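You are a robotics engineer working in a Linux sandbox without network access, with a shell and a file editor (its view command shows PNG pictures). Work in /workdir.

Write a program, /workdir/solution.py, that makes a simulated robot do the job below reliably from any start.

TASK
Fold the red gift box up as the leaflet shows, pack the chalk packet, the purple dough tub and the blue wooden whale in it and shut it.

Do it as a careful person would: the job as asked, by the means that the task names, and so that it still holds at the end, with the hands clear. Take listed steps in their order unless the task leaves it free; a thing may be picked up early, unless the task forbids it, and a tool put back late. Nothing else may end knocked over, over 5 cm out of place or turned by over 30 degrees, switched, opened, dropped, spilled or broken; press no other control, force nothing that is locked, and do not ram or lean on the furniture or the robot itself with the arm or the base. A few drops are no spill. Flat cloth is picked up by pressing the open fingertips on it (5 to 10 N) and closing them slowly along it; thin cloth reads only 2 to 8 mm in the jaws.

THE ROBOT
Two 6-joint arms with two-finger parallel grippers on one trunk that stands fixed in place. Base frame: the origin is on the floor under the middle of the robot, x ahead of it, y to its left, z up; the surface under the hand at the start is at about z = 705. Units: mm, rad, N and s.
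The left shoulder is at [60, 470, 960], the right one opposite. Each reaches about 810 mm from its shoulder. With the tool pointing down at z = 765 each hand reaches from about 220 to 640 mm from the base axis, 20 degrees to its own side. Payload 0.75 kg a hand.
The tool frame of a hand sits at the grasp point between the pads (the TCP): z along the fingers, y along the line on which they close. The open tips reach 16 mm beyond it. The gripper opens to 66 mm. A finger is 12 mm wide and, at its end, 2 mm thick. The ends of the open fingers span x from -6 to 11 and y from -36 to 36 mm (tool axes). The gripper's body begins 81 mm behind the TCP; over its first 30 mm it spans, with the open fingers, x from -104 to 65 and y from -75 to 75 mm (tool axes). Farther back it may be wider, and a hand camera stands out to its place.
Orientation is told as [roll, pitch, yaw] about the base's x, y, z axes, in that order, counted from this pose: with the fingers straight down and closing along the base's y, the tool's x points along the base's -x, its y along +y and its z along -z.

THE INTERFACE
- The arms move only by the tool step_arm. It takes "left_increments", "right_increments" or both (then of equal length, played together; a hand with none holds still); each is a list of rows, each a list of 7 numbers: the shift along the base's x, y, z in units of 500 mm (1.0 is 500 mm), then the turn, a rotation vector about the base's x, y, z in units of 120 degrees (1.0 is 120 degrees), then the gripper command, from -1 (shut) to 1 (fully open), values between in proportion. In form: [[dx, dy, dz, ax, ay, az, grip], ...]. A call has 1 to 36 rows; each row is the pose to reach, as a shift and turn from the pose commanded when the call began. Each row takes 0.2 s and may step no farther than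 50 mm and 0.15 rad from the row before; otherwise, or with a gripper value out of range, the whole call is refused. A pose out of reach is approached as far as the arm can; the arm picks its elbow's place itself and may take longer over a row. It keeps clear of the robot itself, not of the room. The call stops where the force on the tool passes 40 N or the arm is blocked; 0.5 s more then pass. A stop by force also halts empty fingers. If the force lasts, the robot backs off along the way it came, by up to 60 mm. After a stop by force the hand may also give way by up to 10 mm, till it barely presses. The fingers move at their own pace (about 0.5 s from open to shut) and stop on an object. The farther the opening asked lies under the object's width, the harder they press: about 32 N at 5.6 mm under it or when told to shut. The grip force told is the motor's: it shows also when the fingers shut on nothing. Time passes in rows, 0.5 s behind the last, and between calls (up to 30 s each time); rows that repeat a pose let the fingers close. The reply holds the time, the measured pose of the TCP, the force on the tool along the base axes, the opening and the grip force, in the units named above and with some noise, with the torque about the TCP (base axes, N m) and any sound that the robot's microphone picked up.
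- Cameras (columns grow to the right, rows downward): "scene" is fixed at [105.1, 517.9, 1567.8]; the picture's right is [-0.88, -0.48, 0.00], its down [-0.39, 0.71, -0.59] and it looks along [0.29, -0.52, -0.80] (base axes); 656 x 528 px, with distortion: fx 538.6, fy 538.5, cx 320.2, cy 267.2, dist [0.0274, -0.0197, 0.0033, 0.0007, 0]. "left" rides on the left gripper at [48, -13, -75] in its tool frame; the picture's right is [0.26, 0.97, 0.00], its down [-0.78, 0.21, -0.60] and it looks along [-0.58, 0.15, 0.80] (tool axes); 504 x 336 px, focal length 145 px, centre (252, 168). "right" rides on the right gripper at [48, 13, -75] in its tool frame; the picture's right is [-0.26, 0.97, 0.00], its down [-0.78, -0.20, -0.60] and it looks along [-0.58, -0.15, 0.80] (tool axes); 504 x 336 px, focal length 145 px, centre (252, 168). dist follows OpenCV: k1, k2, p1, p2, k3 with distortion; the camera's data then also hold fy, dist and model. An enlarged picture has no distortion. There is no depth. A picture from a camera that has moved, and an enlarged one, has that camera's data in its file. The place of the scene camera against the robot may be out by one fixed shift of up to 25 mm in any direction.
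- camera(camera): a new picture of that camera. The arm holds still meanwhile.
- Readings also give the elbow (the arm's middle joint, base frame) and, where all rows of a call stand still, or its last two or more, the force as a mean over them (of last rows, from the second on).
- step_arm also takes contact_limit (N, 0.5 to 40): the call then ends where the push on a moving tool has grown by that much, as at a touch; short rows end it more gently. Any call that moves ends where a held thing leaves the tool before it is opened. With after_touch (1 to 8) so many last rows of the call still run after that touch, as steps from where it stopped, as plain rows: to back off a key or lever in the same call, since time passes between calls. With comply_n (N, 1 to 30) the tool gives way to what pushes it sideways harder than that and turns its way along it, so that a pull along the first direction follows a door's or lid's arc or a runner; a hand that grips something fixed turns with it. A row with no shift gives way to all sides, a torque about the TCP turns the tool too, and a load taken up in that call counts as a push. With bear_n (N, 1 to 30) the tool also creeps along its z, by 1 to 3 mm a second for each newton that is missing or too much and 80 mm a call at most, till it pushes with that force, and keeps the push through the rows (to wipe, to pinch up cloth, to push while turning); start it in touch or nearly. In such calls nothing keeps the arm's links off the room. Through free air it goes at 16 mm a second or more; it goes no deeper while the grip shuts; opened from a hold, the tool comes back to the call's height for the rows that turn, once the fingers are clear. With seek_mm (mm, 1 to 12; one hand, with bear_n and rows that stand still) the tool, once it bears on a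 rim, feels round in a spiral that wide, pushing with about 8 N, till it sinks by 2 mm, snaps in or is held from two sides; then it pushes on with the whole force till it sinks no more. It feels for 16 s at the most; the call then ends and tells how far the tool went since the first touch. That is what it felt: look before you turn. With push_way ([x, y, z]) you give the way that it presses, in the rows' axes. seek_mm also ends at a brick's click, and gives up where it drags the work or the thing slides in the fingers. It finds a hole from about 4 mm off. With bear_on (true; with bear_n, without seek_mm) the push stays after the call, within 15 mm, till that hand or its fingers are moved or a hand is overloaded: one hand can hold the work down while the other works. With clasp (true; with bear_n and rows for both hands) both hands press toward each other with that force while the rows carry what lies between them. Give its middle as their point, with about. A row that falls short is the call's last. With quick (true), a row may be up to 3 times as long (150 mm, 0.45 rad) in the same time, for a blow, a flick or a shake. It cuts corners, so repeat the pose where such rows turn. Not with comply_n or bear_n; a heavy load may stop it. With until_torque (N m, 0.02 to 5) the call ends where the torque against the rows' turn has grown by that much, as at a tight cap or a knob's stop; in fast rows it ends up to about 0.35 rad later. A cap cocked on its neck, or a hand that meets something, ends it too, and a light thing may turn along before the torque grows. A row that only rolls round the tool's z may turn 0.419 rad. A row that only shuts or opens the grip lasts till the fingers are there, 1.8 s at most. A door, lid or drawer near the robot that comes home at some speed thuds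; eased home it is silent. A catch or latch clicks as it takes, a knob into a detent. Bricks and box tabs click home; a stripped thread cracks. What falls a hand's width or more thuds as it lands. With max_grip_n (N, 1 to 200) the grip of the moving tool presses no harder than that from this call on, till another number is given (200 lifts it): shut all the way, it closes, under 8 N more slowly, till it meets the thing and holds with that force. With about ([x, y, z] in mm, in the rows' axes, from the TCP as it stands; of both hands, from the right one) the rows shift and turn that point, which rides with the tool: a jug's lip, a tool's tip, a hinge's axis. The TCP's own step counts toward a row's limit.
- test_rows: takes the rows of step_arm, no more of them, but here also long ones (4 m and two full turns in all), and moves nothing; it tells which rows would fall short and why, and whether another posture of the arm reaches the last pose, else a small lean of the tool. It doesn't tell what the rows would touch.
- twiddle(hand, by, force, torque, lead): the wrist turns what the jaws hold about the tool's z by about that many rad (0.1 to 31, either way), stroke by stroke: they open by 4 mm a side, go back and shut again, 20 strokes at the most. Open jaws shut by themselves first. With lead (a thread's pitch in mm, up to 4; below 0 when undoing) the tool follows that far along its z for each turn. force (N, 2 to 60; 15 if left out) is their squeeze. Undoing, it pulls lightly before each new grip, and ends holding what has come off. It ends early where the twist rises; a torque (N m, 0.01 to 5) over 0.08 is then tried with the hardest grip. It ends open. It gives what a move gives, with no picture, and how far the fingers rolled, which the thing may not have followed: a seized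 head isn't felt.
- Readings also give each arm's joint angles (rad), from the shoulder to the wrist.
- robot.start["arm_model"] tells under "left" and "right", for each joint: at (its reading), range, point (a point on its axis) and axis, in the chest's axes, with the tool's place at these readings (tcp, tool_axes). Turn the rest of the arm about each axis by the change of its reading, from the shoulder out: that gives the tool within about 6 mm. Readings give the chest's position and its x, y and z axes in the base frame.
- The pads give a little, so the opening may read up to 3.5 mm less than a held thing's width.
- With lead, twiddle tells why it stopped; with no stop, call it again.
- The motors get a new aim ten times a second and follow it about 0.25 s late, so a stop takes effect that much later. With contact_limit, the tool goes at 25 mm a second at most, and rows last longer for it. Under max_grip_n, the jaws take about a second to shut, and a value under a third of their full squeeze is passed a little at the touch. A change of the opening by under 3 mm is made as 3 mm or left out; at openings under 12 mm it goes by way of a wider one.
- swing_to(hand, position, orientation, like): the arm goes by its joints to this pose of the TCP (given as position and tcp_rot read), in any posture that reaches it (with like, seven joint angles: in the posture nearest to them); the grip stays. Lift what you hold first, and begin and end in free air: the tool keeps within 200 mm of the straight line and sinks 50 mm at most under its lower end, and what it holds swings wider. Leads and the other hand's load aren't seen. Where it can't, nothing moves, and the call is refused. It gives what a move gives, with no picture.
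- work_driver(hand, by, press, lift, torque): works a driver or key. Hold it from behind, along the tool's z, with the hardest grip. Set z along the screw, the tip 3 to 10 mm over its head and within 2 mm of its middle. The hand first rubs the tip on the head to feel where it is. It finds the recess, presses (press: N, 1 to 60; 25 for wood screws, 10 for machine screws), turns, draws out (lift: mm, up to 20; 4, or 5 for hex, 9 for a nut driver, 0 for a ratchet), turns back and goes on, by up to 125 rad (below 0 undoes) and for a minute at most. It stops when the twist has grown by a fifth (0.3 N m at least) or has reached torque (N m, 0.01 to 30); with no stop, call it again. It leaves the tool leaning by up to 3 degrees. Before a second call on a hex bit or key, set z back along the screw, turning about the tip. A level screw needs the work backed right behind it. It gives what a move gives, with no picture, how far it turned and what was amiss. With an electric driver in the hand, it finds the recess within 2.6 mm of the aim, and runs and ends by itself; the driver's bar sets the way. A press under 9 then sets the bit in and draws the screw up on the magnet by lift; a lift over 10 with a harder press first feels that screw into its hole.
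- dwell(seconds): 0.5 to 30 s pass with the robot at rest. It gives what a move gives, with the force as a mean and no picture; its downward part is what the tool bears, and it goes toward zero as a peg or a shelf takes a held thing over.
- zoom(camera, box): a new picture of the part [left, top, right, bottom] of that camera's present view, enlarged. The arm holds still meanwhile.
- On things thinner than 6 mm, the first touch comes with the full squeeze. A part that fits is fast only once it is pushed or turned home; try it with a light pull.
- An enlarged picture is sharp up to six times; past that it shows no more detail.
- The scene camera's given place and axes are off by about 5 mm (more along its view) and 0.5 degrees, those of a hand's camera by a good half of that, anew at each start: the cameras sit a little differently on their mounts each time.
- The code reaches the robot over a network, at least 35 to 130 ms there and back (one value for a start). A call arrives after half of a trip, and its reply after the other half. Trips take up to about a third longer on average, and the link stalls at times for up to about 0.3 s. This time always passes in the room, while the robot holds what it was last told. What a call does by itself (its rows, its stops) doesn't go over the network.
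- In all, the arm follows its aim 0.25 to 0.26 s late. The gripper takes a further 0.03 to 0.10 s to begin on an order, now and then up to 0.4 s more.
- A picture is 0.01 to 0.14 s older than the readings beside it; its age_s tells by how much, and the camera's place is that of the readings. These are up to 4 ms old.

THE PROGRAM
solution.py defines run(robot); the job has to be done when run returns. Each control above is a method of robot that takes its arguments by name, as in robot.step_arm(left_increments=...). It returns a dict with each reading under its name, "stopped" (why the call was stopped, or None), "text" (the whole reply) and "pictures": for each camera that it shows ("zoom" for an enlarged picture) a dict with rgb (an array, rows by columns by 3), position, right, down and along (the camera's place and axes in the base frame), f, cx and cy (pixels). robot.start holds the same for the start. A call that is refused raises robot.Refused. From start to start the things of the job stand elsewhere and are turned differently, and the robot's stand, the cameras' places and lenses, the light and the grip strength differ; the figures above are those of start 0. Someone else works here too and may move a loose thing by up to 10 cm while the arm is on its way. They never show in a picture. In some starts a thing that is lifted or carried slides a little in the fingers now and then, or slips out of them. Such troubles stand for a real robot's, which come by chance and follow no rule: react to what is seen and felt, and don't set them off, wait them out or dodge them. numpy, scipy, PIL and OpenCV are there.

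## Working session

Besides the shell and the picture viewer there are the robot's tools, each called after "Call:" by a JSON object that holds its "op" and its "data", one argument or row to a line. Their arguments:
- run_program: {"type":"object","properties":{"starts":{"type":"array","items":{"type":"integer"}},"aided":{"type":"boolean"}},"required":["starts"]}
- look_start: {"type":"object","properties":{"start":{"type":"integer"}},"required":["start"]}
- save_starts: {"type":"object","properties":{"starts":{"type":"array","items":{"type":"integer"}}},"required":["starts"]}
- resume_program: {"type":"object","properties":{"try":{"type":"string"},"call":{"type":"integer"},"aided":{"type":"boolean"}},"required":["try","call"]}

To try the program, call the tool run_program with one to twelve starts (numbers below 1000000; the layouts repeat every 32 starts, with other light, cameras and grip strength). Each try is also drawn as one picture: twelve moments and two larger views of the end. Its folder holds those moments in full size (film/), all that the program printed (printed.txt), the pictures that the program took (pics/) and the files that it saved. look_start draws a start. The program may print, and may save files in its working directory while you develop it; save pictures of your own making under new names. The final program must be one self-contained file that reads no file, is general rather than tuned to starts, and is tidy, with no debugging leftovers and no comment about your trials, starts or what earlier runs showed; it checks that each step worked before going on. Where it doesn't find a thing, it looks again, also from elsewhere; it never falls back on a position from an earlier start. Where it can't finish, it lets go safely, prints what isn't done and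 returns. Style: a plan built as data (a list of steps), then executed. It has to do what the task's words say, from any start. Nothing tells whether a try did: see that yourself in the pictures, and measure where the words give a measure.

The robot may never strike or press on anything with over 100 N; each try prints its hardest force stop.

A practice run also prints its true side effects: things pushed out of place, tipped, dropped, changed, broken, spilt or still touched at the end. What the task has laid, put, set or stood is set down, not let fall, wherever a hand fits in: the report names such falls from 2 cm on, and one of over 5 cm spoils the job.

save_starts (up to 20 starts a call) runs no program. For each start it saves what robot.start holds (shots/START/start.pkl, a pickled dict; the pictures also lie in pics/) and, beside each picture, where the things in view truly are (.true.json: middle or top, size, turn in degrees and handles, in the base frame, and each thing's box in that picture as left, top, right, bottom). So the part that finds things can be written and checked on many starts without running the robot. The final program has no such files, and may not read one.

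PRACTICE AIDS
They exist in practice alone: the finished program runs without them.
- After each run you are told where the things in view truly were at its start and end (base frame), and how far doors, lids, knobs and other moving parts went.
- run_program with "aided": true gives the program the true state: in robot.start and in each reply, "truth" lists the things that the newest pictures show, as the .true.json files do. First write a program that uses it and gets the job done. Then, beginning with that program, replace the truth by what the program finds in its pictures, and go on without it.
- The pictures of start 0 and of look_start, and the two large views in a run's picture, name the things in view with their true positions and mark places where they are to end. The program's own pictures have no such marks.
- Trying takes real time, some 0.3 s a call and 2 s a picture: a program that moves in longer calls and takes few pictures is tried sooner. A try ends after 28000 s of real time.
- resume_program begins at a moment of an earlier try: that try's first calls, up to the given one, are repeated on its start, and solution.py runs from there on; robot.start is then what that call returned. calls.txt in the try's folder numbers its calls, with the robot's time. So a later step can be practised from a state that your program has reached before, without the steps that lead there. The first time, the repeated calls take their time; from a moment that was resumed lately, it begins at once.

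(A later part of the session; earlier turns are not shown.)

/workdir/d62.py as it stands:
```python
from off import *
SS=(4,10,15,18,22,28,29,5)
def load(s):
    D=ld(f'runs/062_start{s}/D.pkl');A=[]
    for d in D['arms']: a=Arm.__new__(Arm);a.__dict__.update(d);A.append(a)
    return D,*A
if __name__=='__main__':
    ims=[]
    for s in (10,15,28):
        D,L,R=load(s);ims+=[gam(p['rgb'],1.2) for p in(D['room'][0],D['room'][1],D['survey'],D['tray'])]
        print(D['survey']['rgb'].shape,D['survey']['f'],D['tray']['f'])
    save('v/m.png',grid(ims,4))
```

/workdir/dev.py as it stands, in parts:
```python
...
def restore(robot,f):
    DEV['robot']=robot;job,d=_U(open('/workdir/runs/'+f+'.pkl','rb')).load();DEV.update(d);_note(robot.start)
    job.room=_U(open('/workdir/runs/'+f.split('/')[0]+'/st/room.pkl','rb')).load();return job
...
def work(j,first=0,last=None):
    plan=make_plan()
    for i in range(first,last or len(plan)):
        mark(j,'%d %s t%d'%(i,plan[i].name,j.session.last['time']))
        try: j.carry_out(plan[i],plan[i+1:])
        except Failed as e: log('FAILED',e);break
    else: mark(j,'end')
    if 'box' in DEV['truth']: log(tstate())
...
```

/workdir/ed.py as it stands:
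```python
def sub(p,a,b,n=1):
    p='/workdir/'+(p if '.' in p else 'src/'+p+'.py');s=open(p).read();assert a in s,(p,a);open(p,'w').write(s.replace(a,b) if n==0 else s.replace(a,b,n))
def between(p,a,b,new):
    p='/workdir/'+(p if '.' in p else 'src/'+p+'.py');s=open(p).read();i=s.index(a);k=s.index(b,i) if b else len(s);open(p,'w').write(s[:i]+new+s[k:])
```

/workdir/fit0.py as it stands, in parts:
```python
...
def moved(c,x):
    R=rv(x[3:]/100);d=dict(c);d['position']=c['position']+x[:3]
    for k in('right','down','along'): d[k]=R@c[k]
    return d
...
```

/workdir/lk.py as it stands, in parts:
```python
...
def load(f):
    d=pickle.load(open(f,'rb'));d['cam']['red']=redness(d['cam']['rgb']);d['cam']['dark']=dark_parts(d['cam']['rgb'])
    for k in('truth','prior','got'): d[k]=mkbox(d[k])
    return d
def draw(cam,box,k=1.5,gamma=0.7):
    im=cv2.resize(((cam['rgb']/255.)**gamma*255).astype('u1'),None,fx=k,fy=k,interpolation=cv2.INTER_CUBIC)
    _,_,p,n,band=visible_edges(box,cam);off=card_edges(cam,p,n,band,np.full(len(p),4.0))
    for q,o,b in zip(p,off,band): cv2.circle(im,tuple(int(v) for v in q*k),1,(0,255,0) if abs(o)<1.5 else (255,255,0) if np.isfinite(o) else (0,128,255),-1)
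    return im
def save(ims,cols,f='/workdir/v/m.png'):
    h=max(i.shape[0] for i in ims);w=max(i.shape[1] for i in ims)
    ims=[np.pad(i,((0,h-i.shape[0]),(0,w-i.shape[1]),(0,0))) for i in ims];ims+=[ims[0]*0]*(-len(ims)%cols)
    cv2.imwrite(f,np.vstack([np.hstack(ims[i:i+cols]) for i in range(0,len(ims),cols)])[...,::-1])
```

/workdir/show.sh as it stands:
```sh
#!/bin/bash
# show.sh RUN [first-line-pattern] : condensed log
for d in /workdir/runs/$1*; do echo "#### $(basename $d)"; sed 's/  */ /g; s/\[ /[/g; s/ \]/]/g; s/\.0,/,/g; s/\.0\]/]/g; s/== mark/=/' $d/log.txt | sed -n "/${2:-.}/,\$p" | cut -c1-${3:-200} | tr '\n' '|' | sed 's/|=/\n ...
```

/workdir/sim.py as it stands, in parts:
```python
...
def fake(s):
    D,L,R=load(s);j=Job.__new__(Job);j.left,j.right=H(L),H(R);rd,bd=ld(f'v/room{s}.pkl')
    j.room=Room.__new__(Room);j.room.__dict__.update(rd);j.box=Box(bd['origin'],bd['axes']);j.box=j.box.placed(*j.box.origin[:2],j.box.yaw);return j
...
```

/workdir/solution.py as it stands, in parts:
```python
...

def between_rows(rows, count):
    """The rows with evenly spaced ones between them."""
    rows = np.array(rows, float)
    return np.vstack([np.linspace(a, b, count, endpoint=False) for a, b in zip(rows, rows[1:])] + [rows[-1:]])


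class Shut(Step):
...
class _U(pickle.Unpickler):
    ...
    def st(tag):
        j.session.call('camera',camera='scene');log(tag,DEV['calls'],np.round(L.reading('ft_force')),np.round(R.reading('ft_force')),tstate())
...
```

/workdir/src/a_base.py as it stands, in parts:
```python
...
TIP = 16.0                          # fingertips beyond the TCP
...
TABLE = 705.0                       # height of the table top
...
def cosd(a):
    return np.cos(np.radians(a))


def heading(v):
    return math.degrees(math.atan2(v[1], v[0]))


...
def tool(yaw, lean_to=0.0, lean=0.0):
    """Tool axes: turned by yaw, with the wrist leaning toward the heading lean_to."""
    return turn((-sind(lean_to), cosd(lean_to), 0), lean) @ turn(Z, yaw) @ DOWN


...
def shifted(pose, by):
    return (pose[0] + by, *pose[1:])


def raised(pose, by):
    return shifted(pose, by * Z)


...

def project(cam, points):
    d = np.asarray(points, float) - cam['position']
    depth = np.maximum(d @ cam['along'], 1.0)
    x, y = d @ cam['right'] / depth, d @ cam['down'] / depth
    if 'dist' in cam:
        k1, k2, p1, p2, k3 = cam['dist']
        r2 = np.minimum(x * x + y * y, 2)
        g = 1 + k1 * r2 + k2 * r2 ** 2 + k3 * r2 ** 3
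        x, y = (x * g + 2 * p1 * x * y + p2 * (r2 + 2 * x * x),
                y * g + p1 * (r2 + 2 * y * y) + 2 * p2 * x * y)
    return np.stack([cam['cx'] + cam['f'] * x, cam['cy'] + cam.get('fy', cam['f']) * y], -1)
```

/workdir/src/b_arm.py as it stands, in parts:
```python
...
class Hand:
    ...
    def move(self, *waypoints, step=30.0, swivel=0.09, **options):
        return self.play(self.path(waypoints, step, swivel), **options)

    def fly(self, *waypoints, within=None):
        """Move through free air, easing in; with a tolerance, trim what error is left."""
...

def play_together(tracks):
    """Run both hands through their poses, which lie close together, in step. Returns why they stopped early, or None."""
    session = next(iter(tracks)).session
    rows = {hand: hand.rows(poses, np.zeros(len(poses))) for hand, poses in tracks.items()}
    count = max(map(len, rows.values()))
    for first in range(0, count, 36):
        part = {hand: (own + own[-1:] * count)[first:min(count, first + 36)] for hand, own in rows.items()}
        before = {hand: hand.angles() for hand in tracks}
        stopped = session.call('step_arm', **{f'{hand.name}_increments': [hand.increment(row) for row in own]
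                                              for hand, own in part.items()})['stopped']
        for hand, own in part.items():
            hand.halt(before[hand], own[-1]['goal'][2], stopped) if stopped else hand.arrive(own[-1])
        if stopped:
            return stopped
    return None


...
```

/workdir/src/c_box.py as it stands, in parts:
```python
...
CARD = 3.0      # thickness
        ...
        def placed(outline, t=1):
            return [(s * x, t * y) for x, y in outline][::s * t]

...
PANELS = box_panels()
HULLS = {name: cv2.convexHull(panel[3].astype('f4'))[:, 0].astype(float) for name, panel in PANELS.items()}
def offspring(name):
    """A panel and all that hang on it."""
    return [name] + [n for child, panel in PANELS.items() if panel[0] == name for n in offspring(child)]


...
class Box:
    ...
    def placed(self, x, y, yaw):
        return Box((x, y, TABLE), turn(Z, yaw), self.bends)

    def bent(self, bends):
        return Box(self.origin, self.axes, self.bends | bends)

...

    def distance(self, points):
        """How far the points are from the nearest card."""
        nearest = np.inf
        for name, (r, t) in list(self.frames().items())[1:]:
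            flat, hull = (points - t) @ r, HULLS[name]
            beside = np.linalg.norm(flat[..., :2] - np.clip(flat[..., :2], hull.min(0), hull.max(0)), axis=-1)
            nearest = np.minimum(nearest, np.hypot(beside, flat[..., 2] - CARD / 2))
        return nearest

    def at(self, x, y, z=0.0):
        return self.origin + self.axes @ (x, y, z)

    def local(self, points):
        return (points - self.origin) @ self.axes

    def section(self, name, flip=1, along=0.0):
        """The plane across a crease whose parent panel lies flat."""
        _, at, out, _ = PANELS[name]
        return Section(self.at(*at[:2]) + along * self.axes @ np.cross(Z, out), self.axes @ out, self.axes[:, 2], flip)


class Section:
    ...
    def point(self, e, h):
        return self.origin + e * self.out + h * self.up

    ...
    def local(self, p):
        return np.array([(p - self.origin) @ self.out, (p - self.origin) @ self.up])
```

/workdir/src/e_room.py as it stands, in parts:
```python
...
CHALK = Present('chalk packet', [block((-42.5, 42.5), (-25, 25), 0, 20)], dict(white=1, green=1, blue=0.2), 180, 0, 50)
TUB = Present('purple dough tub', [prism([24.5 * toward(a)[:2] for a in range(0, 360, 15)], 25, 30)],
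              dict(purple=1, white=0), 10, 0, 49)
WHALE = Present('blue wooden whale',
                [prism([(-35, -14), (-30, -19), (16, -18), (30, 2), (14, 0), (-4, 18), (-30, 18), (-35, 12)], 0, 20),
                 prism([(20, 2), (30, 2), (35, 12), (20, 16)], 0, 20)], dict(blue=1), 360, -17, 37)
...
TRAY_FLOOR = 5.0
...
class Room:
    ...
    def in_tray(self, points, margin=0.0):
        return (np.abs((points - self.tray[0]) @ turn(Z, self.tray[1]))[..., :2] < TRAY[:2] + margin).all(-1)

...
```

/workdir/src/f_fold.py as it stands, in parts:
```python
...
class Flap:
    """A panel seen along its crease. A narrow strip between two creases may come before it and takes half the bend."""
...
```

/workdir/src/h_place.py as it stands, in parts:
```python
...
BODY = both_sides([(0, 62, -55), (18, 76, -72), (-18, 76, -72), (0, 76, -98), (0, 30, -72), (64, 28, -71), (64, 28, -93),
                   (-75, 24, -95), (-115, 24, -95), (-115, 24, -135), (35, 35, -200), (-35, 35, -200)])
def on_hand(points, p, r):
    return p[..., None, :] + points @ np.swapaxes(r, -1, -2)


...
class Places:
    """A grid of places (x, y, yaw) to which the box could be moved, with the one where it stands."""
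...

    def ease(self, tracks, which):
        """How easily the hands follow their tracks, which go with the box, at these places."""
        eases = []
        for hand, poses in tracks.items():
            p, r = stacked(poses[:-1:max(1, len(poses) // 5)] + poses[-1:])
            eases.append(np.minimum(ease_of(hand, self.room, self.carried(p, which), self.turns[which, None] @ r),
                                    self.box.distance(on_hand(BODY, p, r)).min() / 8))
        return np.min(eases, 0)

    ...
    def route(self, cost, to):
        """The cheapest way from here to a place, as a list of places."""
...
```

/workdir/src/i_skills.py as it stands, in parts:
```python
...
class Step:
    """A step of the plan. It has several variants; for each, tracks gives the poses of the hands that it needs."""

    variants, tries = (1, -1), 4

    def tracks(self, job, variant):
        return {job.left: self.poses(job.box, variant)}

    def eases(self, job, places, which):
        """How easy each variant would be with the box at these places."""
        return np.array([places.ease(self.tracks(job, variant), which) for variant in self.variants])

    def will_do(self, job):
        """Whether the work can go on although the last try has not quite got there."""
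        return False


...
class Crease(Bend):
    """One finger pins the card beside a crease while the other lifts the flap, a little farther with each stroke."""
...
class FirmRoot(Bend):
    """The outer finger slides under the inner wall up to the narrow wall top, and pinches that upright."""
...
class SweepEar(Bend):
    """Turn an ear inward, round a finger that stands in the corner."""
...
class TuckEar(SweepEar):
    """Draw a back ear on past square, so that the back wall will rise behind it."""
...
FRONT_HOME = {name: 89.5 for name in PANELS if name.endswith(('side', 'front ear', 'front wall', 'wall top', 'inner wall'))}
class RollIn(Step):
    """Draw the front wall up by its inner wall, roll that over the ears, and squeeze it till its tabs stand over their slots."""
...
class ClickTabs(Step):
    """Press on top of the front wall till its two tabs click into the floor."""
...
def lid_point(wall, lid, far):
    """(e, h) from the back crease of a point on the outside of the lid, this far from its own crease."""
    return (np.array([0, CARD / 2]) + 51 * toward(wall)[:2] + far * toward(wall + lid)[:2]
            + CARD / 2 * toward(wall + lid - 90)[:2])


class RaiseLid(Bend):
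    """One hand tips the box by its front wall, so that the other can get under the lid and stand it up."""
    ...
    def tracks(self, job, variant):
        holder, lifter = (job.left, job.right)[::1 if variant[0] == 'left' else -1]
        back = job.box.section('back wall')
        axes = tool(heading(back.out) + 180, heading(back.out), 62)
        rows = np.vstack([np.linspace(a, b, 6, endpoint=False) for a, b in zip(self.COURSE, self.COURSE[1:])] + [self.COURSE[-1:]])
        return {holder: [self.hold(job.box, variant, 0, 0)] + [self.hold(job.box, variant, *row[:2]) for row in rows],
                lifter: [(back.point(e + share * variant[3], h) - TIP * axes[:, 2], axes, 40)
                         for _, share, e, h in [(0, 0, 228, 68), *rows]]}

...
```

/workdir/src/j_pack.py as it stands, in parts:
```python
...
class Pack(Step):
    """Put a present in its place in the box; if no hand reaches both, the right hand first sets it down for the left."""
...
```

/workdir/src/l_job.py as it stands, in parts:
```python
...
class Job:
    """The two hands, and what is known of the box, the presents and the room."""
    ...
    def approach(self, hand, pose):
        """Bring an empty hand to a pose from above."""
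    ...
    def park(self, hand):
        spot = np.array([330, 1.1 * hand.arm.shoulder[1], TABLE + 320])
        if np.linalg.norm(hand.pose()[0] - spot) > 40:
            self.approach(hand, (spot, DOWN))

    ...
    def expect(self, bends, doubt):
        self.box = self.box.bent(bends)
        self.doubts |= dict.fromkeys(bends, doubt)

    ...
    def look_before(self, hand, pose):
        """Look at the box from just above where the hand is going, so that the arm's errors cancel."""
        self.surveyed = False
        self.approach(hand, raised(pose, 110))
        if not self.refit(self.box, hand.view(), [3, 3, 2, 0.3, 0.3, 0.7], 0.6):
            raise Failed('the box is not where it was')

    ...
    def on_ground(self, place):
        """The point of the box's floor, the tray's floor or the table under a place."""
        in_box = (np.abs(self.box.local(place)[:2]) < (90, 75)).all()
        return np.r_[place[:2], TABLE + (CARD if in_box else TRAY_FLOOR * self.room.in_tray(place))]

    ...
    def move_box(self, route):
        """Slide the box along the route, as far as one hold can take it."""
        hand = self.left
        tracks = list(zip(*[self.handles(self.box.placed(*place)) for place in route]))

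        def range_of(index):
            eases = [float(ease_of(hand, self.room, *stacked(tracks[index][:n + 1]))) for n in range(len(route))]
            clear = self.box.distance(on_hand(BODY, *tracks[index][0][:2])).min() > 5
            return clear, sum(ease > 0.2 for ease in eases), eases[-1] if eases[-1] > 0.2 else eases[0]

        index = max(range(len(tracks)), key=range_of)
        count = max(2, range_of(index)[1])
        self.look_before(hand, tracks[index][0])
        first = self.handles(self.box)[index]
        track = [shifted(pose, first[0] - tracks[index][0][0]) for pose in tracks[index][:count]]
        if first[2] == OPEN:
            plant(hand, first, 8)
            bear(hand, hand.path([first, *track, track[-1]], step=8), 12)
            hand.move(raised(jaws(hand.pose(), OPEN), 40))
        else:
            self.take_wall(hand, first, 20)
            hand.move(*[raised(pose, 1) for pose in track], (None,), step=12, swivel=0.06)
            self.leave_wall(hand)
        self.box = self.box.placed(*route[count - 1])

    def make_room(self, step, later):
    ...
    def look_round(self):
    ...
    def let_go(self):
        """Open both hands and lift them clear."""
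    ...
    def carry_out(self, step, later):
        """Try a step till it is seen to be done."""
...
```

View /workdir/v/m.png

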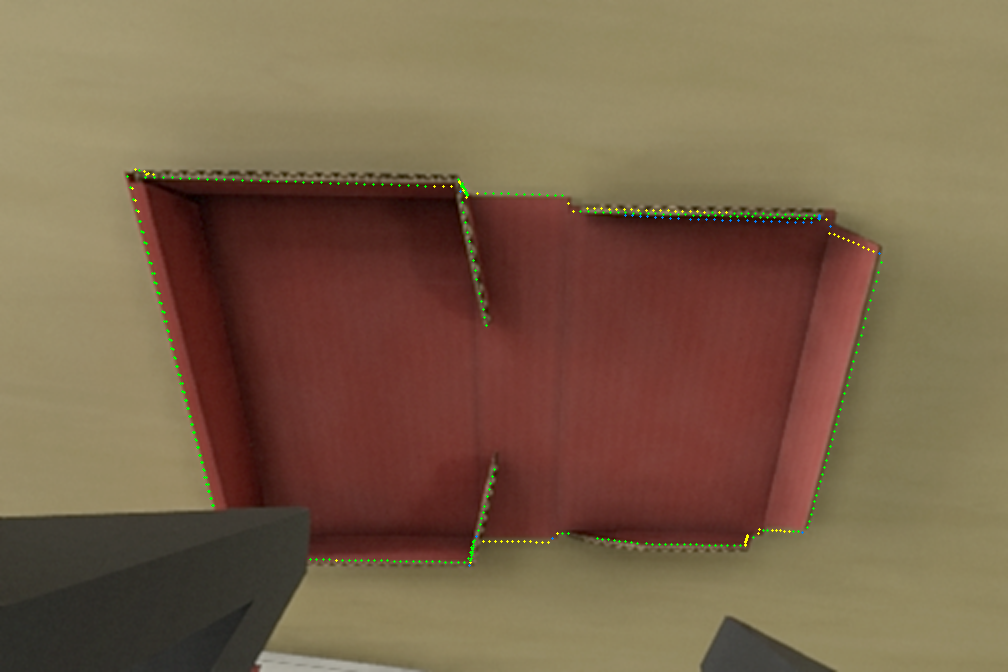

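```bash
cd /workdir && cat > src/k_shut.py <<'E'
# ---------------------------------------------------------------- shutting

class Shut(Step):
    """The left hand swings the lid over and presses it home; the right one steadies the box and then steers the flap into it."""

    name, variants = 'shut the lid', list(product((0, 180), (0, 30, -30)))
    # The bends of the back wall and the lid, and the lean of the left hand.
    OVER = [(60, 12, 62), (75, 14, 62), (88, 17, 58), (89, 40, 50), (89, 58, 45)]
    HOME = [(88, 85, 36), (89, 89, 30), (90, 91, 28)]
    # The right fingertip's e and h from the front crease.
    STEADY, RISE = [(25, 70), (20, 41), (CARD + 1, 41)], [(28, 50), (30, 135), (14, 135)]
    # Both of these together.
    STEER = [(89, 58, 45, 14, 135), (89, 58, 45, -10, 110), (88, 64, 45, -14, 96), (87, 70, 45, -17, 82),
             (87, 75, 45, -20, 72), (87, 79, 43, -21, 68), (87, 82, 42, -12, 68)]

    def __init__(self):
        self.misses = 0

    def on_lid(self, box, flip, wall, lid, lean):
        back = box.section('back wall')
        axes = tool(heading(back.out) + flip, heading(back.out), lean)
        return back.point(*lid_point(wall, lid, 105)) - (TIP + 2) * axes[:, 2], axes, 40

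    def in_front(self, box, slant, e, h):
        front = box.section('front wall')
        axes = tool(heading(front.out) + slant + 180, heading(front.out) + slant, 55)
        return front.point(e, h) - TIP * axes[:, 2], axes, 0

    def swing_over(self, box, flip):
        """The left hand's way from behind the lid, as it stands, till the wings are in the box."""
        wall, lid = box.bends['back wall'], box.bends['lid']
        ahead = [at for at in self.OVER[:-1] if sum(at[:2]) > wall + lid] + self.OVER[-1:]
        first = self.on_lid(box, flip, wall, lid, ahead[0][2])
        clear = (25 + 40 * max(0, cosd(wall + lid))) * box.axes[:, 1] + 25 * max(0, -cosd(wall + lid)) * Z
        return [shifted(first, clear), first, *[self.on_lid(box, flip, *at) for at in ahead]]

    def tracks(self, job, variant):
        flip, slant = variant
        return {job.left: self.swing_over(job.box, flip) + [self.on_lid(job.box, flip, *self.HOME[-1])],
                job.right: [self.in_front(job.box, slant, *at) for at in self.STEADY + self.RISE + [self.STEER[-2][3:]]]}

    def done(self, job):
        return job.box.bends['back wall'] + job.box.bends['lid'] > 173

    def perform(self, job, variant):
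        (flip, slant), left, right = variant, job.left, job.right
        behind, in_front = partial(self.on_lid, job.box, flip), partial(self.in_front, job.box, slant)
        over = self.swing_over(job.box, flip)
        job.park(left)
        job.look_before(right, in_front(*self.STEADY[-1]))
        in_front = partial(self.in_front, job.box, slant)
        right.fly(*[in_front(*at) for at in self.STEADY], within=1.5)
        job.approach(left, over[0])
        left.move(*over[1:], (None,), step=5)
        right.move(*[in_front(*at) for at in self.RISE], step=8)
        rows = between_rows(self.STEER, 6) - (0, 0, 0, 3 * self.misses, 0)
        stopped = play_together({left: [behind(*row[:3]) for row in rows], right: [in_front(*row[3:]) for row in rows]},
                                contact_limit=16)
        right.move(in_front(20, 85), in_front(28, 150), step=8)
        if not stopped:
            left.move(*[behind(*at) for at in self.HOME], (None,), (None,), step=2, contact_limit=12)
        left.move(raised(shifted(left.goal, 20 * job.box.axes[:, 1]), 110), step=8)
        job.park(right)
        self.misses += 1
        job.expect({'back wall': 87, 'lid flap': 80}, 4)
        job.expect({'lid': 85}, 15)


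E
python3 - <<'E'
from ed import *
sub('src/a_base.py','''def project(cam, points):''','''def between_rows(rows, count):
    """The rows with evenly spaced ones between them."""
    return np.vstack([np.linspace(a, b, count, endpoint=False) for a, b in zip(rows, rows[1:])] + [rows[-1:]])


def project(cam, points):''')
sub('src/i_skills.py','''        rows = np.vstack([np.linspace(a, b, 6, endpoint=False) for a, b in zip(self.COURSE, self.COURSE[1:])] + [self.COURSE[-1:]])
''','''        rows = between_rows(self.COURSE, 6)
''')
sub('src/b_arm.py','def play_together(tracks):','def play_together(tracks, **options):')
sub('src/b_arm.py','''                                              for hand, own in part.items()})['stopped']''','''                                              for hand, own in part.items()}, **options)['stopped']''')
sub('src/k_shut.py','''        behind, in_front = partial(self.on_lid, job.box, flip), partial(self.in_front, job.box, slant)
        over = self.swing_over(job.box, flip)
        job.park(left)
        job.look_before(right, in_front(*self.STEADY[-1]))
''','''        behind, over = partial(self.on_lid, job.box, flip), self.swing_over(job.box, flip)
        job.park(left)
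        job.look_before(right, self.in_front(job.box, slant, *self.STEADY[-1]))
''')
sub('src/l_job.py','''        self.box = self.box.placed(*route[count - 1])
''','''        moved = self.box.placed(*route[count - 1])
        self.places |= {name: (moved.at(*self.box.local(place)), yaw + moved.yaw - self.box.yaw)
                        for name, (place, yaw) in self.places.items() if self.box.holds(place)}
        self.box = moved
''')
sub('src/l_job.py','''        in_box = (np.abs(self.box.local(place)[:2]) < (90, 75)).all()
        return np.r_[place[:2], TABLE + (CARD if in_box else TRAY_FLOOR * self.room.in_tray(place))]''','''        return np.r_[place[:2], TABLE + (CARD if self.box.holds(place) else TRAY_FLOOR * self.room.in_tray(place))]''')
sub('src/c_box.py','''    def section(self, name''','''    def holds(self, point):
        return (np.abs(self.local(point)[:2]) < (90, 75)).all()

    def section(self, name''')
E
cat > src/m_plan.py <<'E'
# ---------------------------------------------------------------- the plan

def make_plan(box):
    """The steps in the leaflet's order. The flap is creased less than the wings, since its spring holds the lid shut."""
    sides = ('right', 'left') if box.axes[0, 0] > 0 else ('left', 'right')
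    side, wing = Flap(51.5), Flap(43)
    return [
        *[Crease(f'{name} side', 72, side, most=160, inmost=-34, push=21) for name in sides],
        *[SweepEar(f'{name} {end} ear', 58) for end in ('front', 'back') for name in sides],
        Crease('wall top', 25, Flap(50.5, 6.8), most=80, inmost=-56, push=24),
        FirmRoot('wall top', 72),
        Crease('front wall', 37, Flap(58), most=92, inmost=-23, push=24),
        *[Crease(f'{name} side', 79, side, most=97, inmost=-30, push=22) for name in sides],
        RollIn(),
        ClickTabs(),
        *[Crease(f'{name} lid wing', 90, wing, most=160, inmost=-30, push=21, slack=4) for name in sides],
        Crease('lid flap', 60, wing, most=130, inmost=-30, push=21, slack=6, hold=0.5),
        *[TuckEar(f'{name} back ear', 86, slack=4) for name in sides],
        RaiseLid('back wall', 30),
        Pack(CHALK, (-34, 0), 90),
        Pack(TUB, (34, 39), 90),
        Pack(WHALE, (33, -19), 0),
        Shut(),
    ]


E
cat > src/y_run.py <<'E'
def run(robot):
    job, to_do = Job(robot), None
    try:
        job.look_round()
        to_do = make_plan(job.box)
        while to_do:
            job.carry_out(to_do[0], to_do[1:])
            to_do.pop(0)
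        print('The box is folded, packed and shut.')
    except Failed as why:
        print(f'Stopped, since {why}. Not done:', ', '.join(step.name for step in to_do) if to_do else 'the whole job')
    try:
        job.let_go()
        job.park(job.left)
    except Failed as why:
        print(f'The hands could not be taken clear, since {why}.')
E
sed -i 's/plan=make_plan()/plan=j.plan=getattr(j,"plan",None) if 0 else make_plan(DEV.setdefault("box0",j.box))/' dev.py; sed -i 's/plan=j.plan=getattr(j,"plan",None) if 0 else make_plan/plan=make_plan/' dev.py; cat mk.sh
cat > r.py <<'E'
def run(robot):
    j=restore(robot,'075_start29/st/686')
    work(j,19)
E
./mk.sh r.py
```

```text
#!/bin/bash
cd /workdir; cat src/[a-x]_*.py dev.py "$@" > solution.py; python3 -m py_compile solution.py
```

Call:
{"op": "resume_program", "data": {
  "try": "075_start29",
  "call": 686,
  "aided": true
}}

```text
start 29: the program ran to its end; ended at 1686 s after 172 calls; force stops 0; side effects: none; picture: runs/078_start29/film.png
truly, at the start (base frame, mm): red gift box middle [504.0, 307.0, 706.0], turned -6.0 degrees; chalk packet middle [495.0, -142.0, 720.0], turned -67.0 degrees; red gift box inside top [504.0, 309.0, 708.0], turned -6.0 degrees; purple dough tub middle [417.0, -179.0, 725.0], turned -72.0 degrees; blue wooden whale middle [333.0, -190.0, 720.0], turned -80.0 degrees; red gift box left front ear middle [376.0, 218.0, 706.0], turned to -0.0 degrees (shut 90.0, open 0.0); red gift box left side middle [387.0, 320.0, 706.0], turned to 0.0 degrees (shut 90.0, open 0.0); red gift box front wall middle [493.0, 205.0, 706.0], turned to -0.0 degrees (shut 90.0, open 0.0); red gift box wall top middle [490.0, 177.0, 706.0], turned to -0.0 degrees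 (shut 90.0, open 0.0); tray of presents middle [414.0, -169.0, 712.0], turned -72.0 degrees; red gift box inner wall middle [487.0, 148.0, 706.0], turned to -0.0 degrees (shut 90.0, open 0.0); red gift box left back ear middle [398.0, 421.0, 706.0], turned to 0.0 degrees (shut 90.0, open 0.0); red gift box right front ear middle [609.0, 193.0, 706.0], turned to -0.0 degrees (shut 90.0, open 0.0); red gift box back wall middle [515.0, 409.0, 706.0], turned to -0.0 degrees (shut 90.0, open 0.0); red gift box right side middle [620.0, 295.0, 706.0], turned to 0.0 degrees (shut 90.0, open 0.0); left birch drawer middle [431.0, 194.0, 591.0], slid to 0.0 (shut 0.0, open 304.0)
truly, at the end (base frame, mm): red gift box middle [353.0, 87.0, 706.0], turned -37.0 degrees; chalk packet middle [320.0, 100.0, 718.0], turned 53.0 degrees; red gift box inside top [354.0, 88.0, 708.0], turned -37.0 degrees; purple dough tub middle [403.0, 98.0, 723.0], turned -140.0 degrees; blue wooden whale middle [361.0, 52.0, 718.0], turned -38.0 degrees; red gift box lid middle [357.0, 92.0, 755.0], turned to 93.9 degrees (shut 90.0, open 0.0); red gift box wall top middle [308.0, 28.0, 758.0], turned to 84.4 degrees (shut 90.0, open 0.0); red gift box left lid wing middle [287.0, 142.0, 736.0], turned to 94.3 degrees (shut 90.0, open 0.0); red gift box back wall middle [400.0, 148.0, 732.0], turned to 87.7 degrees (shut 90.0, open 0.0); red gift box lid flap middle [313.0, 35.0, 732.0], turned to 85.9 degrees (shut 90.0, open 0.0); red gift box inner wall middle [310.0, 31.0, 733.0], turned to 94.8 degrees (shut 90.0, open 0.0); red gift box right lid wing middle [423.0, 38.0, 736.0], turned to 94.7 degrees (shut 90.0, open 0.0); red gift box left side middle [280.0, 142.0, 732.0], turned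 to 89.6 degrees (shut 90.0, open 0.0); red gift box front wall middle [306.0, 25.0, 732.0], turned to 89.5 degrees (shut 90.0, open 0.0); red gift box right back ear middle [447.0, 107.0, 732.0], turned to 89.6 degrees (shut 90.0, open 0.0); red gift box right side middle [425.0, 31.0, 732.0], turned to 90.3 degrees (shut 90.0, open 0.0)
truly, parts that move: red gift box left front ear turns from 90 (shut) to 0 (open) degrees: -0 at the start, -0 to 89.6 on the way, 89.6 at the end; red gift box left side turns from 90 (shut) to 0 (open) degrees: 0 at the start, 0 to 89.6 on the way, 89.6 at the end; red gift box front wall turns from 90 (shut) to 0 (open) degrees: -0 at the start, -0 to 89.5 on the way, 89.5 at the end; red gift box wall top turns from 90 (shut) to 0 (open) degrees: -0 at the start, -0 to 84.4 on the way, 84.4 at the end; red gift box inner wall turns from 90 (shut) to 0 (open) degrees: -0 at the start, -0 to 94.9 on the way, 94.8 at the end; red gift box left back ear turns from 90 (shut) to 0 (open) degrees: 0 at the start, 0 to 90.1 on the way, 89.5 at the end; red gift box right front ear turns from 90 (shut) to 0 (open) degrees: -0 at the start, -0 to 89.6 on the way, 89.6 at the end; red gift box back wall turns from 90 (shut) to 0 (open) degrees: -0 at the start, -0 to 90.5 on the way, 87.7 at the end
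```

```bash
cd /workdir && ./show.sh 078 . 160 | cut -c1-1500
```

```text
#### 078_start29
= 686 19 pack the chalk packet t1408| try 1 ease 2.1| f 691 cp 110 (array([500., -146.]), 113) (array([-5., 4., 10.]), -67, 0)| carry right lean -18 roll 0 [500. -146. 710. 113.] [305. 76. 708. 246.]| call 705 step_arm row 8 (right hand): the held thing left the tool; C=M | MISHAP 705 the chalk packet has not come along| S 712 0.92 336,61/-24 [0 -8 -1] wt=90/84 | try 1 ease 2.2| f 717 cp 110 (array([498., -143.]), 114) (array([-4., 4., 10.]), -64, 0)| carry right lean -18 roll 0 [498. -143. 710. 114.] [306. 75. 708. 246.]| f 744 cp 110 (array([303., 68.]), 66) (array([0., 7., 10.]), 66, 0)| S 747 0.92 336,61/-24 [-1 -8 -1] wt=90/84 iw=90/95 
= 747 20 pack the purple dough tub t1496| try 1 ease 1.8| f 752 pdt 110 (array([420., -182.]), 0) (array([-3., 4., 15.]), -72, 0)| carry right lean 35 roll -0 [420. -182. 710. 120.] [383. 83. 708. 66.]| f 778 pdt 110 (array([383., 82.]), 0) (array([1., 10., 15.]), -126, 0)| S 782 0.91 336,61/-24 [-1 -8 -1] wt=90/84 
= 782 21 pack the blue wooden whale t1547| try -1 ease 1.6| f 787 bww 110 (array([336., -193.]), 280) (array([-3., 3., 10.]), -80, 0)| carry right lean 0 roll 0 [336. -193. 710. 280.] [358. 31. 708. -24.]| f 813 bww 110 (array([351., 33.]), 334) (array([3., 5., 10.]), -24, 0)| S 817 0.92 335,61/-24 [-1 -8 -1] wt=90/84 iw=90/95 
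= 817 22 shut the lid t1601| move [336. 61. -24.] [356. 81. 321.] 2| l 821 0.62 334,63/-24 [-2 -5 1] wt=90/84 iw=90/95 | S 833 0.94 352,82/-37 [-2 -8 -1] wt=90/84 iw=90/95 | try (180, 30) ease 0.1| l 838 0.81 357,85/-37 [3 -4 2] wt=90/84 iw=90/95 | S 858 0.88 350,79/-37 [-2 -7 -1] wt=90/84 iw=90/95 bw=99/88 l=76/94 
= 858 end|bw=88 fw=90 iw=95 lbe=90 llw=94 ls=90 l=94 lf=86 rbe=90 rlw=95 wt=84 @353,87,706 y-37 t0|
```

```bash
cd /workdir && python3 - <<'E'
from lk import *
d=load('runs/078_start29/looks/858.pkl');c=d['cam']
a=draw(c,d['got'],1.3)
import glob
f=sorted(glob.glob('runs/078_start29/film/*.png'))[-1];b=cv2.imread(f)[...,::-1]
save([a,b],2)
E
```

```text
(no output)
```

View /workdir/v/m.png

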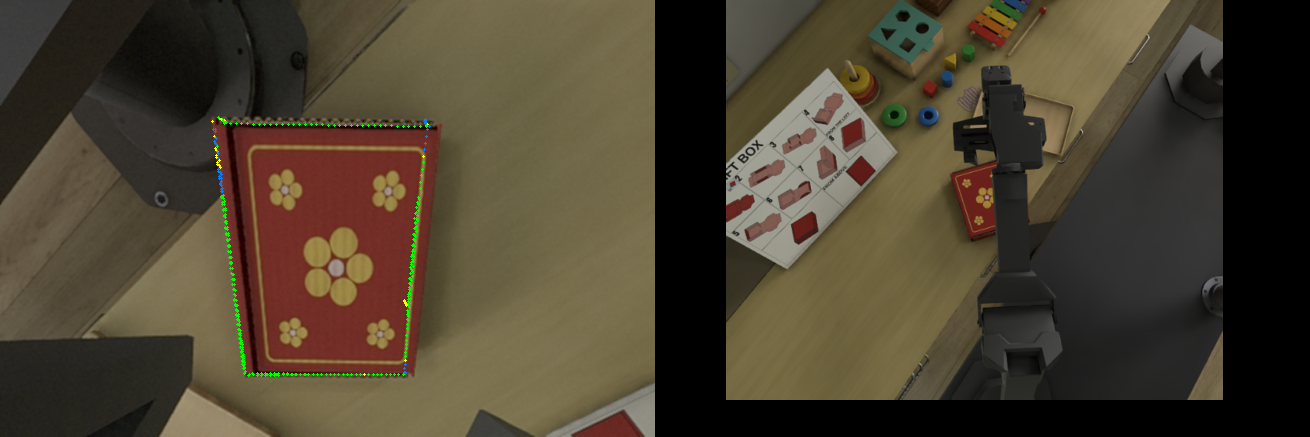

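```bash
cd /workdir && cat off.py; cat sim.py; ls v/*.pkl; cat lay.py | head -30
```

```text
import pickle,glob,sys,time
for f in sorted(glob.glob('/workdir/src/[a-x]_*.py')): exec(open(f).read())
np.set_printoptions(precision=1,suppress=True,linewidth=200)
log=print
def ld(f): return pickle.load(open(f,'rb'))
def start(s): return ld(f'/workdir/shots/{s}/start.pkl')
def save(f,im): cv2.imwrite(f,np.ascontiguousarray(im[...,::-1]) if im.ndim==3 else im)
def gam(im,g=1.6): return (255*(im/255.)**(1/g)).astype('u1')
def grid(ims,cols):
    H=max(i.shape[0] for i in ims);W=max(i.shape[1] for i in ims);out=np.zeros((H*((len(ims)+cols-1)//cols),W*cols,3),'u1')
    for k,i in enumerate(ims): out[k//cols*H:k//cols*H+i.shape[0],k%cols*W:k%cols*W+i.shape[1]]=i
    return out
def overlay(box,cam,k=2):
    im=cv2.resize(gam(cam['rgb']),None,fx=k,fy=k,interpolation=cv2.INTER_CUBIC)
    P,pan,p,n,band=visible_edges(box,cam)
    if len(p):
        off=card_edges(dict(cam,red=redness(cam['rgb'])),p,n,band,np.full(len(p),3.))
        for u,o in zip(p*k,off): cv2.circle(im,tuple(int(v) for v in u),1,(0,255,0) if abs(o)<1.5 else (255,255,0) if o==o else (0,0,255),-1)
    return im
def tb(l): d=l['truth'];return Box(d['origin'],d['axes'],d['bends'])
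from d62 import *
class H:
    def __init__(s,arm): s.arm=arm
def fake(s):
    D,L,R=load(s);j=Job.__new__(Job);j.left,j.right=H(L),H(R);rd,bd=ld(f'v/room{s}.pkl')
    j.room=Room.__new__(Room);j.room.__dict__.update(rd);j.box=Box(bd['origin'],bd['axes']);j.box=j.box.placed(*j.box.origin[:2],j.box.yaw);return j
def simulate(j,plan):
    out=[]
    def move(route):
        tracks=list(zip(*[j.handles(j.box.placed(*p)) for p in route]))
        n=max(2,max(sum(float(ease_of(j.left,j.room,*stacked(t[:n+1])))>.2 for n in range(len(route))) for t in tracks))
        j.box=j.box.placed(*route[n-1]);out.append('>%d,%d/%d%s'%(*route[n-1][:2],wrap(route[n-1][2]),'' if n==len(route) else '..'))
    j.move_box=move;j.survey=lambda:0
    for i,st in enumerate(plan):
        states={Crease:[{getattr(st,'panel',0):b} for b in {'wall top':(12,32),'front wall':(20,45)}.get(getattr(st,'panel',0),(20,40,85) if j.box.bends.get(getattr(st,'panel',0),0)<5 else(85,))],FirmRoot:[{'wall top':70,'inner wall':30}],SweepEar:[{getattr(st,'panel',0):72}],TuckEar:[{getattr(st,'panel',0):92}],RollIn:[{'front wall':90,'wall top':90,'inner wall':90,'left side':90,'right side':90,'left front ear':90,'right front ear':90}],ClickTabs:[{}],RaiseLid:[{'back wall':45,'lid':13}]}.get(type(st),[{}])
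        e=9
        for b in states:
            try: v=j.make_room(st,plan[i+1:])
            except Failed: out.append('FAIL');v=st.variants[0]
            P=Places(j.box,j.room,False);e=min(e,P.ease(st.tracks(j,v),[P.here])[0]);j.box=j.box.bent(b)
        if isinstance(st,RaiseLid): out.append(str(v));j.box=j.box.placed(*j.box.at(0,v[3])[:2],j.box.yaw)
        out.append('%d:%.1f'%(i,e) if e<.7 else '%d'%i)
    return out
if __name__=='__main__':
    for s in SS:
        j=fake(s);t0=time.time();print(s,'%d,%d/%d'%(*j.box.origin[:2],j.box.yaw),*simulate(j,make_plan()),'%.0fs'%(time.time()-t0))
v/room10.pkl
v/room15.pkl
v/room18.pkl
v/room22.pkl
v/room28.pkl
v/room29.pkl
v/room4.pkl
v/room5.pkl
from off import *
import json
def things(s):
    T={}
    for f in sorted(glob.glob(f'/workdir/shots/{s}/pics/*.true.json')):
        for t in json.load(open(f))['things']: T[t['name']]=t
    return T
if __name__=='__main__':
  for s in range(32):
    T=things(s);b=T['red gift box'];tr=T['tray of presents'];R=turn(Z,tr['yaw'])
    C=np.array([np.array(tr['centre'])+R@[a*tr['size'][0]/2,c*tr['size'][1]/2,0] for a in(1,-1) for c in(1,-1)])
    lf=T.get('gift box leaflet')
    P=[T.get(k) for k in('chalk packet','purple dough tub','blue wooden whale')]
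    dr=[t for k,t in T.items() if 'drawer' in k]
    print(s,'box %d,%d/%d'%(*b['centre'][:2],b['yaw']),'tray %d,%d/%d ymax %d'%(*tr['centre'][:2],tr['yaw'],C[:,1].max()),'leaf',lf and '%d,%d'%tuple(lf['centre'][:2]),' '.join('%d,%d'%tuple(p['centre'][:2]) if p else '-' for p in P),'dL',*[int(np.hypot(p['centre'][0]-60,p['centre'][1]-470)) for p in P if p])
```

```bash
cd /workdir && cat d62.py; python3 - <<'E'
from ed import *
sub('sim.py',"P.ease(st.tracks(j,v),[P.here])[0]","st.eases(j,P,[P.here]).max()")
sub('sim.py',"make_plan()","make_plan(j.box)")
E
cat > e11.py <<'E'
from sim import *
UP=dict(FRONT_HOME,**{'left back ear':90,'right back ear':90,'left lid wing':95,'right lid wing':95,'lid flap':75,'back wall':44,'lid':10})
for s in (29,10):
  j=fake(s);j.box=j.box.bent(UP);st=Shut();print(s,'front',j.room.front,'tray',j.room.tray)
  for y in range(0,400,40):
    row=[]
    for x in range(320,540,30):
        best=(-9,)
        for yaw in range(-90,91,15):
            j.box=j.box.placed(x,y,yaw);P=Places(j.box,j.room,False);e=st.eases(j,P,[P.here]).max();best=max(best,(e,yaw))
        row.append('%4.1f/%3d'%best)
    print(y,*row)
E
python3 e11.py
```

```text
from off import *
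SS=(4,10,15,18,22,28,29,5)
def load(s):
    D=ld(f'runs/062_start{s}/D.pkl');A=[]
    for d in D['arms']: a=Arm.__new__(Arm);a.__dict__.update(d);A.append(a)
    return D,*A
if __name__=='__main__':
    ims=[]
    for s in (10,15,28):
        D,L,R=load(s);ims+=[gam(p['rgb'],1.2) for p in(D['room'][0],D['room'][1],D['survey'],D['tray'])]
        print(D['survey']['rgb'].shape,D['survey']['f'],D['tray']['f'])
    save('v/m.png',grid(ims,4))
29 front 251.98601075015847 tray (array([ 415.1, -175.2,  705. ]), np.int64(108))
0 -0.0/ 15 -0.0/ 15 -0.0/ 15 -0.0/ 30 -0.0/  0 -0.0/ 15 -0.0/ 15 -0.1/ 30
40 -0.0/ 15 -0.0/ 15 -0.0/ 15 -0.0/ 30 -0.0/ 30 -0.0/  0 -0.0/ 15 -0.0/  0
80  0.5/-30  0.3/-30  0.6/-15  0.4/-15  0.2/-15 -0.0/-15 -0.0/ 15 -0.0/-15
120  0.7/-15  0.7/-30  0.7/-30  0.7/-15  0.7/-15  0.7/-15  0.1/-15 -0.0/ 15
160  0.7/  0  0.7/-30  0.7/  0  0.7/  0  0.7/-15  0.7/-15  0.6/-15  0.3/  0
200  0.7/  0  0.7/-30  0.7/-30  0.7/-15  0.7/-15  0.5/-15  0.2/-15 -0.4/-15
240  0.7/  0  0.7/ 15  0.7/-15  0.4/-15 -0.0/-15 -0.5/  0 -1.3/-15 -1.8/-15
280  0.4/  0  0.2/-15 -0.1/-30 -0.6/-30 -1.3/-30 -1.9/  0 -2.5/  0 -3.0/-15
320 -0.8/-15 -1.3/-15 -1.7/-15 -2.1/-30 -2.5/-30 -2.9/-30 -3.7/-30 -4.3/-15
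360 -2.2/-15 -2.6/-15 -3.0/-15 -3.4/-30 -3.8/-30 -4.3/-30 -4.8/-30 -5.3/-30
10 front 181.87996264308276 tray (array([336.7, -49.7, 705. ]), np.int64(98))
0  0.0/  0  0.0/ 15  0.0/ 15  0.0/ 15  0.0/ 30  0.0/  0 -0.1/ 15 -0.1/ 30
40  0.0/  0  0.0/ 15  0.0/ 15  0.0/ 15  0.0/  0  0.0/  0 -0.1/ 30 -0.1/ 15
80 -0.0/ 15 -0.0/ 15 -0.0/ 15 -0.0/ 30  0.0/ 15 -0.0/ 15 -0.1/ 30 -0.1/ 15
120 -0.0/ 15 -0.0/ 15 -0.0/ 15 -0.0/ 15 -0.0/ 30 -0.0/ 15 -0.1/ 15 -0.1/ 15
160 -0.0/ 15 -0.0/ 15 -0.0/ 15 -0.0/ 30 -0.0/ 15 -0.0/  0 -0.1/  0 -0.1/  0
200 -0.0/ 15 -0.0/  0 -0.0/ 15 -0.0/ 15 -0.0/  0 -0.0/  0 -0.1/  0 -0.4/-15
240  0.4/  0  0.3/-15  0.5/-15  0.1/-15 -0.1/-15 -0.6/  0 -1.3/-15 -1.8/-15
280  0.4/  0  0.2/-15 -0.1/-30 -0.6/-30 -1.3/-30 -1.9/  0 -2.4/  0 -3.0/-15
320 -0.8/-15 -1.3/-15 -1.6/-15 -2.0/-30 -2.4/-30 -2.9/-30 -3.7/-30 -4.2/-15
360 -2.2/-15 -2.5/-15 -2.9/-15 -3.3/-30 -3.8/-30 -4.2/-30 -4.7/-30 -5.3/-30
```

```bash
cd /workdir && python3 - <<'E'
from ed import *
sub('src/c_box.py','''    def distance(self, points):
        """How far the points are from the nearest card."""
        nearest = np.inf
        for name, (r, t) in list(self.frames().items())[1:]:
            flat, hull = (points - t) @ r, HULLS[name]
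''','''    def distance(self, points, but=()):
        """How far the points are from the nearest card, but for some panels."""
        nearest, frames = np.inf, self.frames()
        for name in PANELS.keys() - but:
            (r, t), hull = frames[name], HULLS[name]
            flat = (points - t) @ r
''')
sub('src/h_place.py','def ease(self, tracks, which):','def ease(self, tracks, which, moving=()):')
sub('src/h_place.py','self.box.distance(on_hand(BODY, p, r)).min() / 8','self.box.distance(on_hand(BODY, p, r), moving).min() / 8')
sub('src/i_skills.py','variants, tries = (1, -1), 4','variants, tries, moving = (1, -1), 4, ()')
sub('src/i_skills.py','places.ease(self.tracks(job, variant), which) for','places.ease(self.tracks(job, variant), which, self.moving) for')
sub('src/k_shut.py',"""    name, variants = 'shut the lid', list(product((0, 180), (0, 30, -30)))
""","""    name, variants, moving = 'shut the lid', list(product((0, 180), (0, 30, -30))), offspring('lid')
""")
sub('src/k_shut.py','''    # The right fingertip's e and h from the front crease.
    STEADY, RISE = [(25, 70), (20, 41), (CARD + 1, 41)], [(28, 50), (30, 135), (14, 135)]
    # Both of these together.
''','''    # The right fingertip's e and h from the front crease, and its lean.
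    STEADY, RISE = [(22, 70, 42), (20, 42, 42), (CARD + 3, 42, 42)], [(26, 55, 45), (30, 135, 55), (14, 135, 55)]
    # The left hand's course as above, with the right fingertip's e and h.
''')
sub('src/k_shut.py','''    def in_front(self, box, slant, e, h):''','''    def in_front(self, box, slant, e, h, lean=55):''')
sub('src/k_shut.py','heading(front.out) + slant, 55)','heading(front.out) + slant, lean)')
E
python3 e11.py
```

```text
29 front 251.98601075015847 tray (array([ 415.1, -175.2,  705. ]), np.int64(108))
0  1.0/-15  1.0/-30  0.8/-30  0.5/-30  0.1/-15  0.1/ 15  0.1/  0 -0.1/ 30
40  1.0/  0  1.0/  0  1.0/  0  1.0/-15  1.0/-15  0.9/-15  0.6/  0  0.3/  0
80  1.0/-15  1.1/-30  1.0/-30  1.0/ 15  1.0/ 15  1.0/  0  1.0/  0  0.9/  0
120  1.9/-15  1.9/-30  1.4/-30  1.2/-15  1.1/-15  1.0/-15  1.0/-15  0.8/  0
160  1.8/  0  1.7/-30  1.5/ 15  1.5/-15  1.3/-15  1.0/-15  0.6/-15  0.2/  0
200  1.4/  0  1.3/-30  1.2/-15  1.0/-15  0.8/-15  0.5/-15  0.1/-15 -0.6/-15
240  0.8/  0  0.7/-30  0.7/-15  0.4/-15 -0.0/-15 -0.7/-15 -1.4/-15 -2.0/-15
280  0.3/  0  0.2/-15 -0.2/-30 -0.8/-30 -1.4/-30 -2.1/-15 -2.6/-15 -3.2/-15
320 -1.2/-15 -1.4/-15 -1.8/-15 -2.2/-30 -2.6/-30 -3.1/-30 -3.7/-30 -4.4/-15
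360 -2.4/-15 -2.7/-15 -3.1/-15 -3.6/-30 -4.0/-30 -4.4/-30 -4.9/-30 -5.5/-30
10 front 181.87996264308276 tray (array([336.7, -49.7, 705. ]), np.int64(98))
0  0.1/ 15  0.1/ 15  0.1/ 15  0.1/ 30  0.1/ 30  0.1/ 15 -0.0/ 15 -0.1/ 30
40  0.1/ 15  0.1/ 15  0.1/ 15  0.1/ 30  0.1/ 30  0.1/  0 -0.1/ 30 -0.1/ 15
80  0.1/  0  0.1/  0  0.1/ 15  0.1/ 30  0.1/ 30  0.1/ 15 -0.1/ 30 -0.1/ 15
120  0.3/-30  0.1/-15  0.1/ 15  0.1/ 30  0.1/  0  0.1/ 15 -0.1/ 15 -0.1/ 15
160  1.0/  0  1.0/-15  1.0/-15  0.5/  0  0.9/ 15  0.4/  0 -0.1/  0 -0.1/  0
200  1.0/-15  1.0/  0  1.0/-15  0.6/ 15  0.2/ 15  0.4/  0 -0.1/-15 -0.6/-15
240  0.8/  0  0.9/-15  0.7/-15  0.1/  0 -0.1/  0 -0.7/-15 -1.4/-15 -1.9/-15
280  0.4/-15  0.2/-15 -0.2/-30 -0.8/-30 -1.3/-30 -2.1/-15 -2.6/-15 -3.1/-15
320 -1.2/-15 -1.4/-15 -1.8/-15 -2.2/-30 -2.6/-30 -3.0/-30 -3.7/-30 -4.4/-15
360 -2.3/-15 -2.7/-15 -3.1/-15 -3.5/-30 -3.9/-30 -4.4/-30 -4.9/-30 -5.4/-30
```

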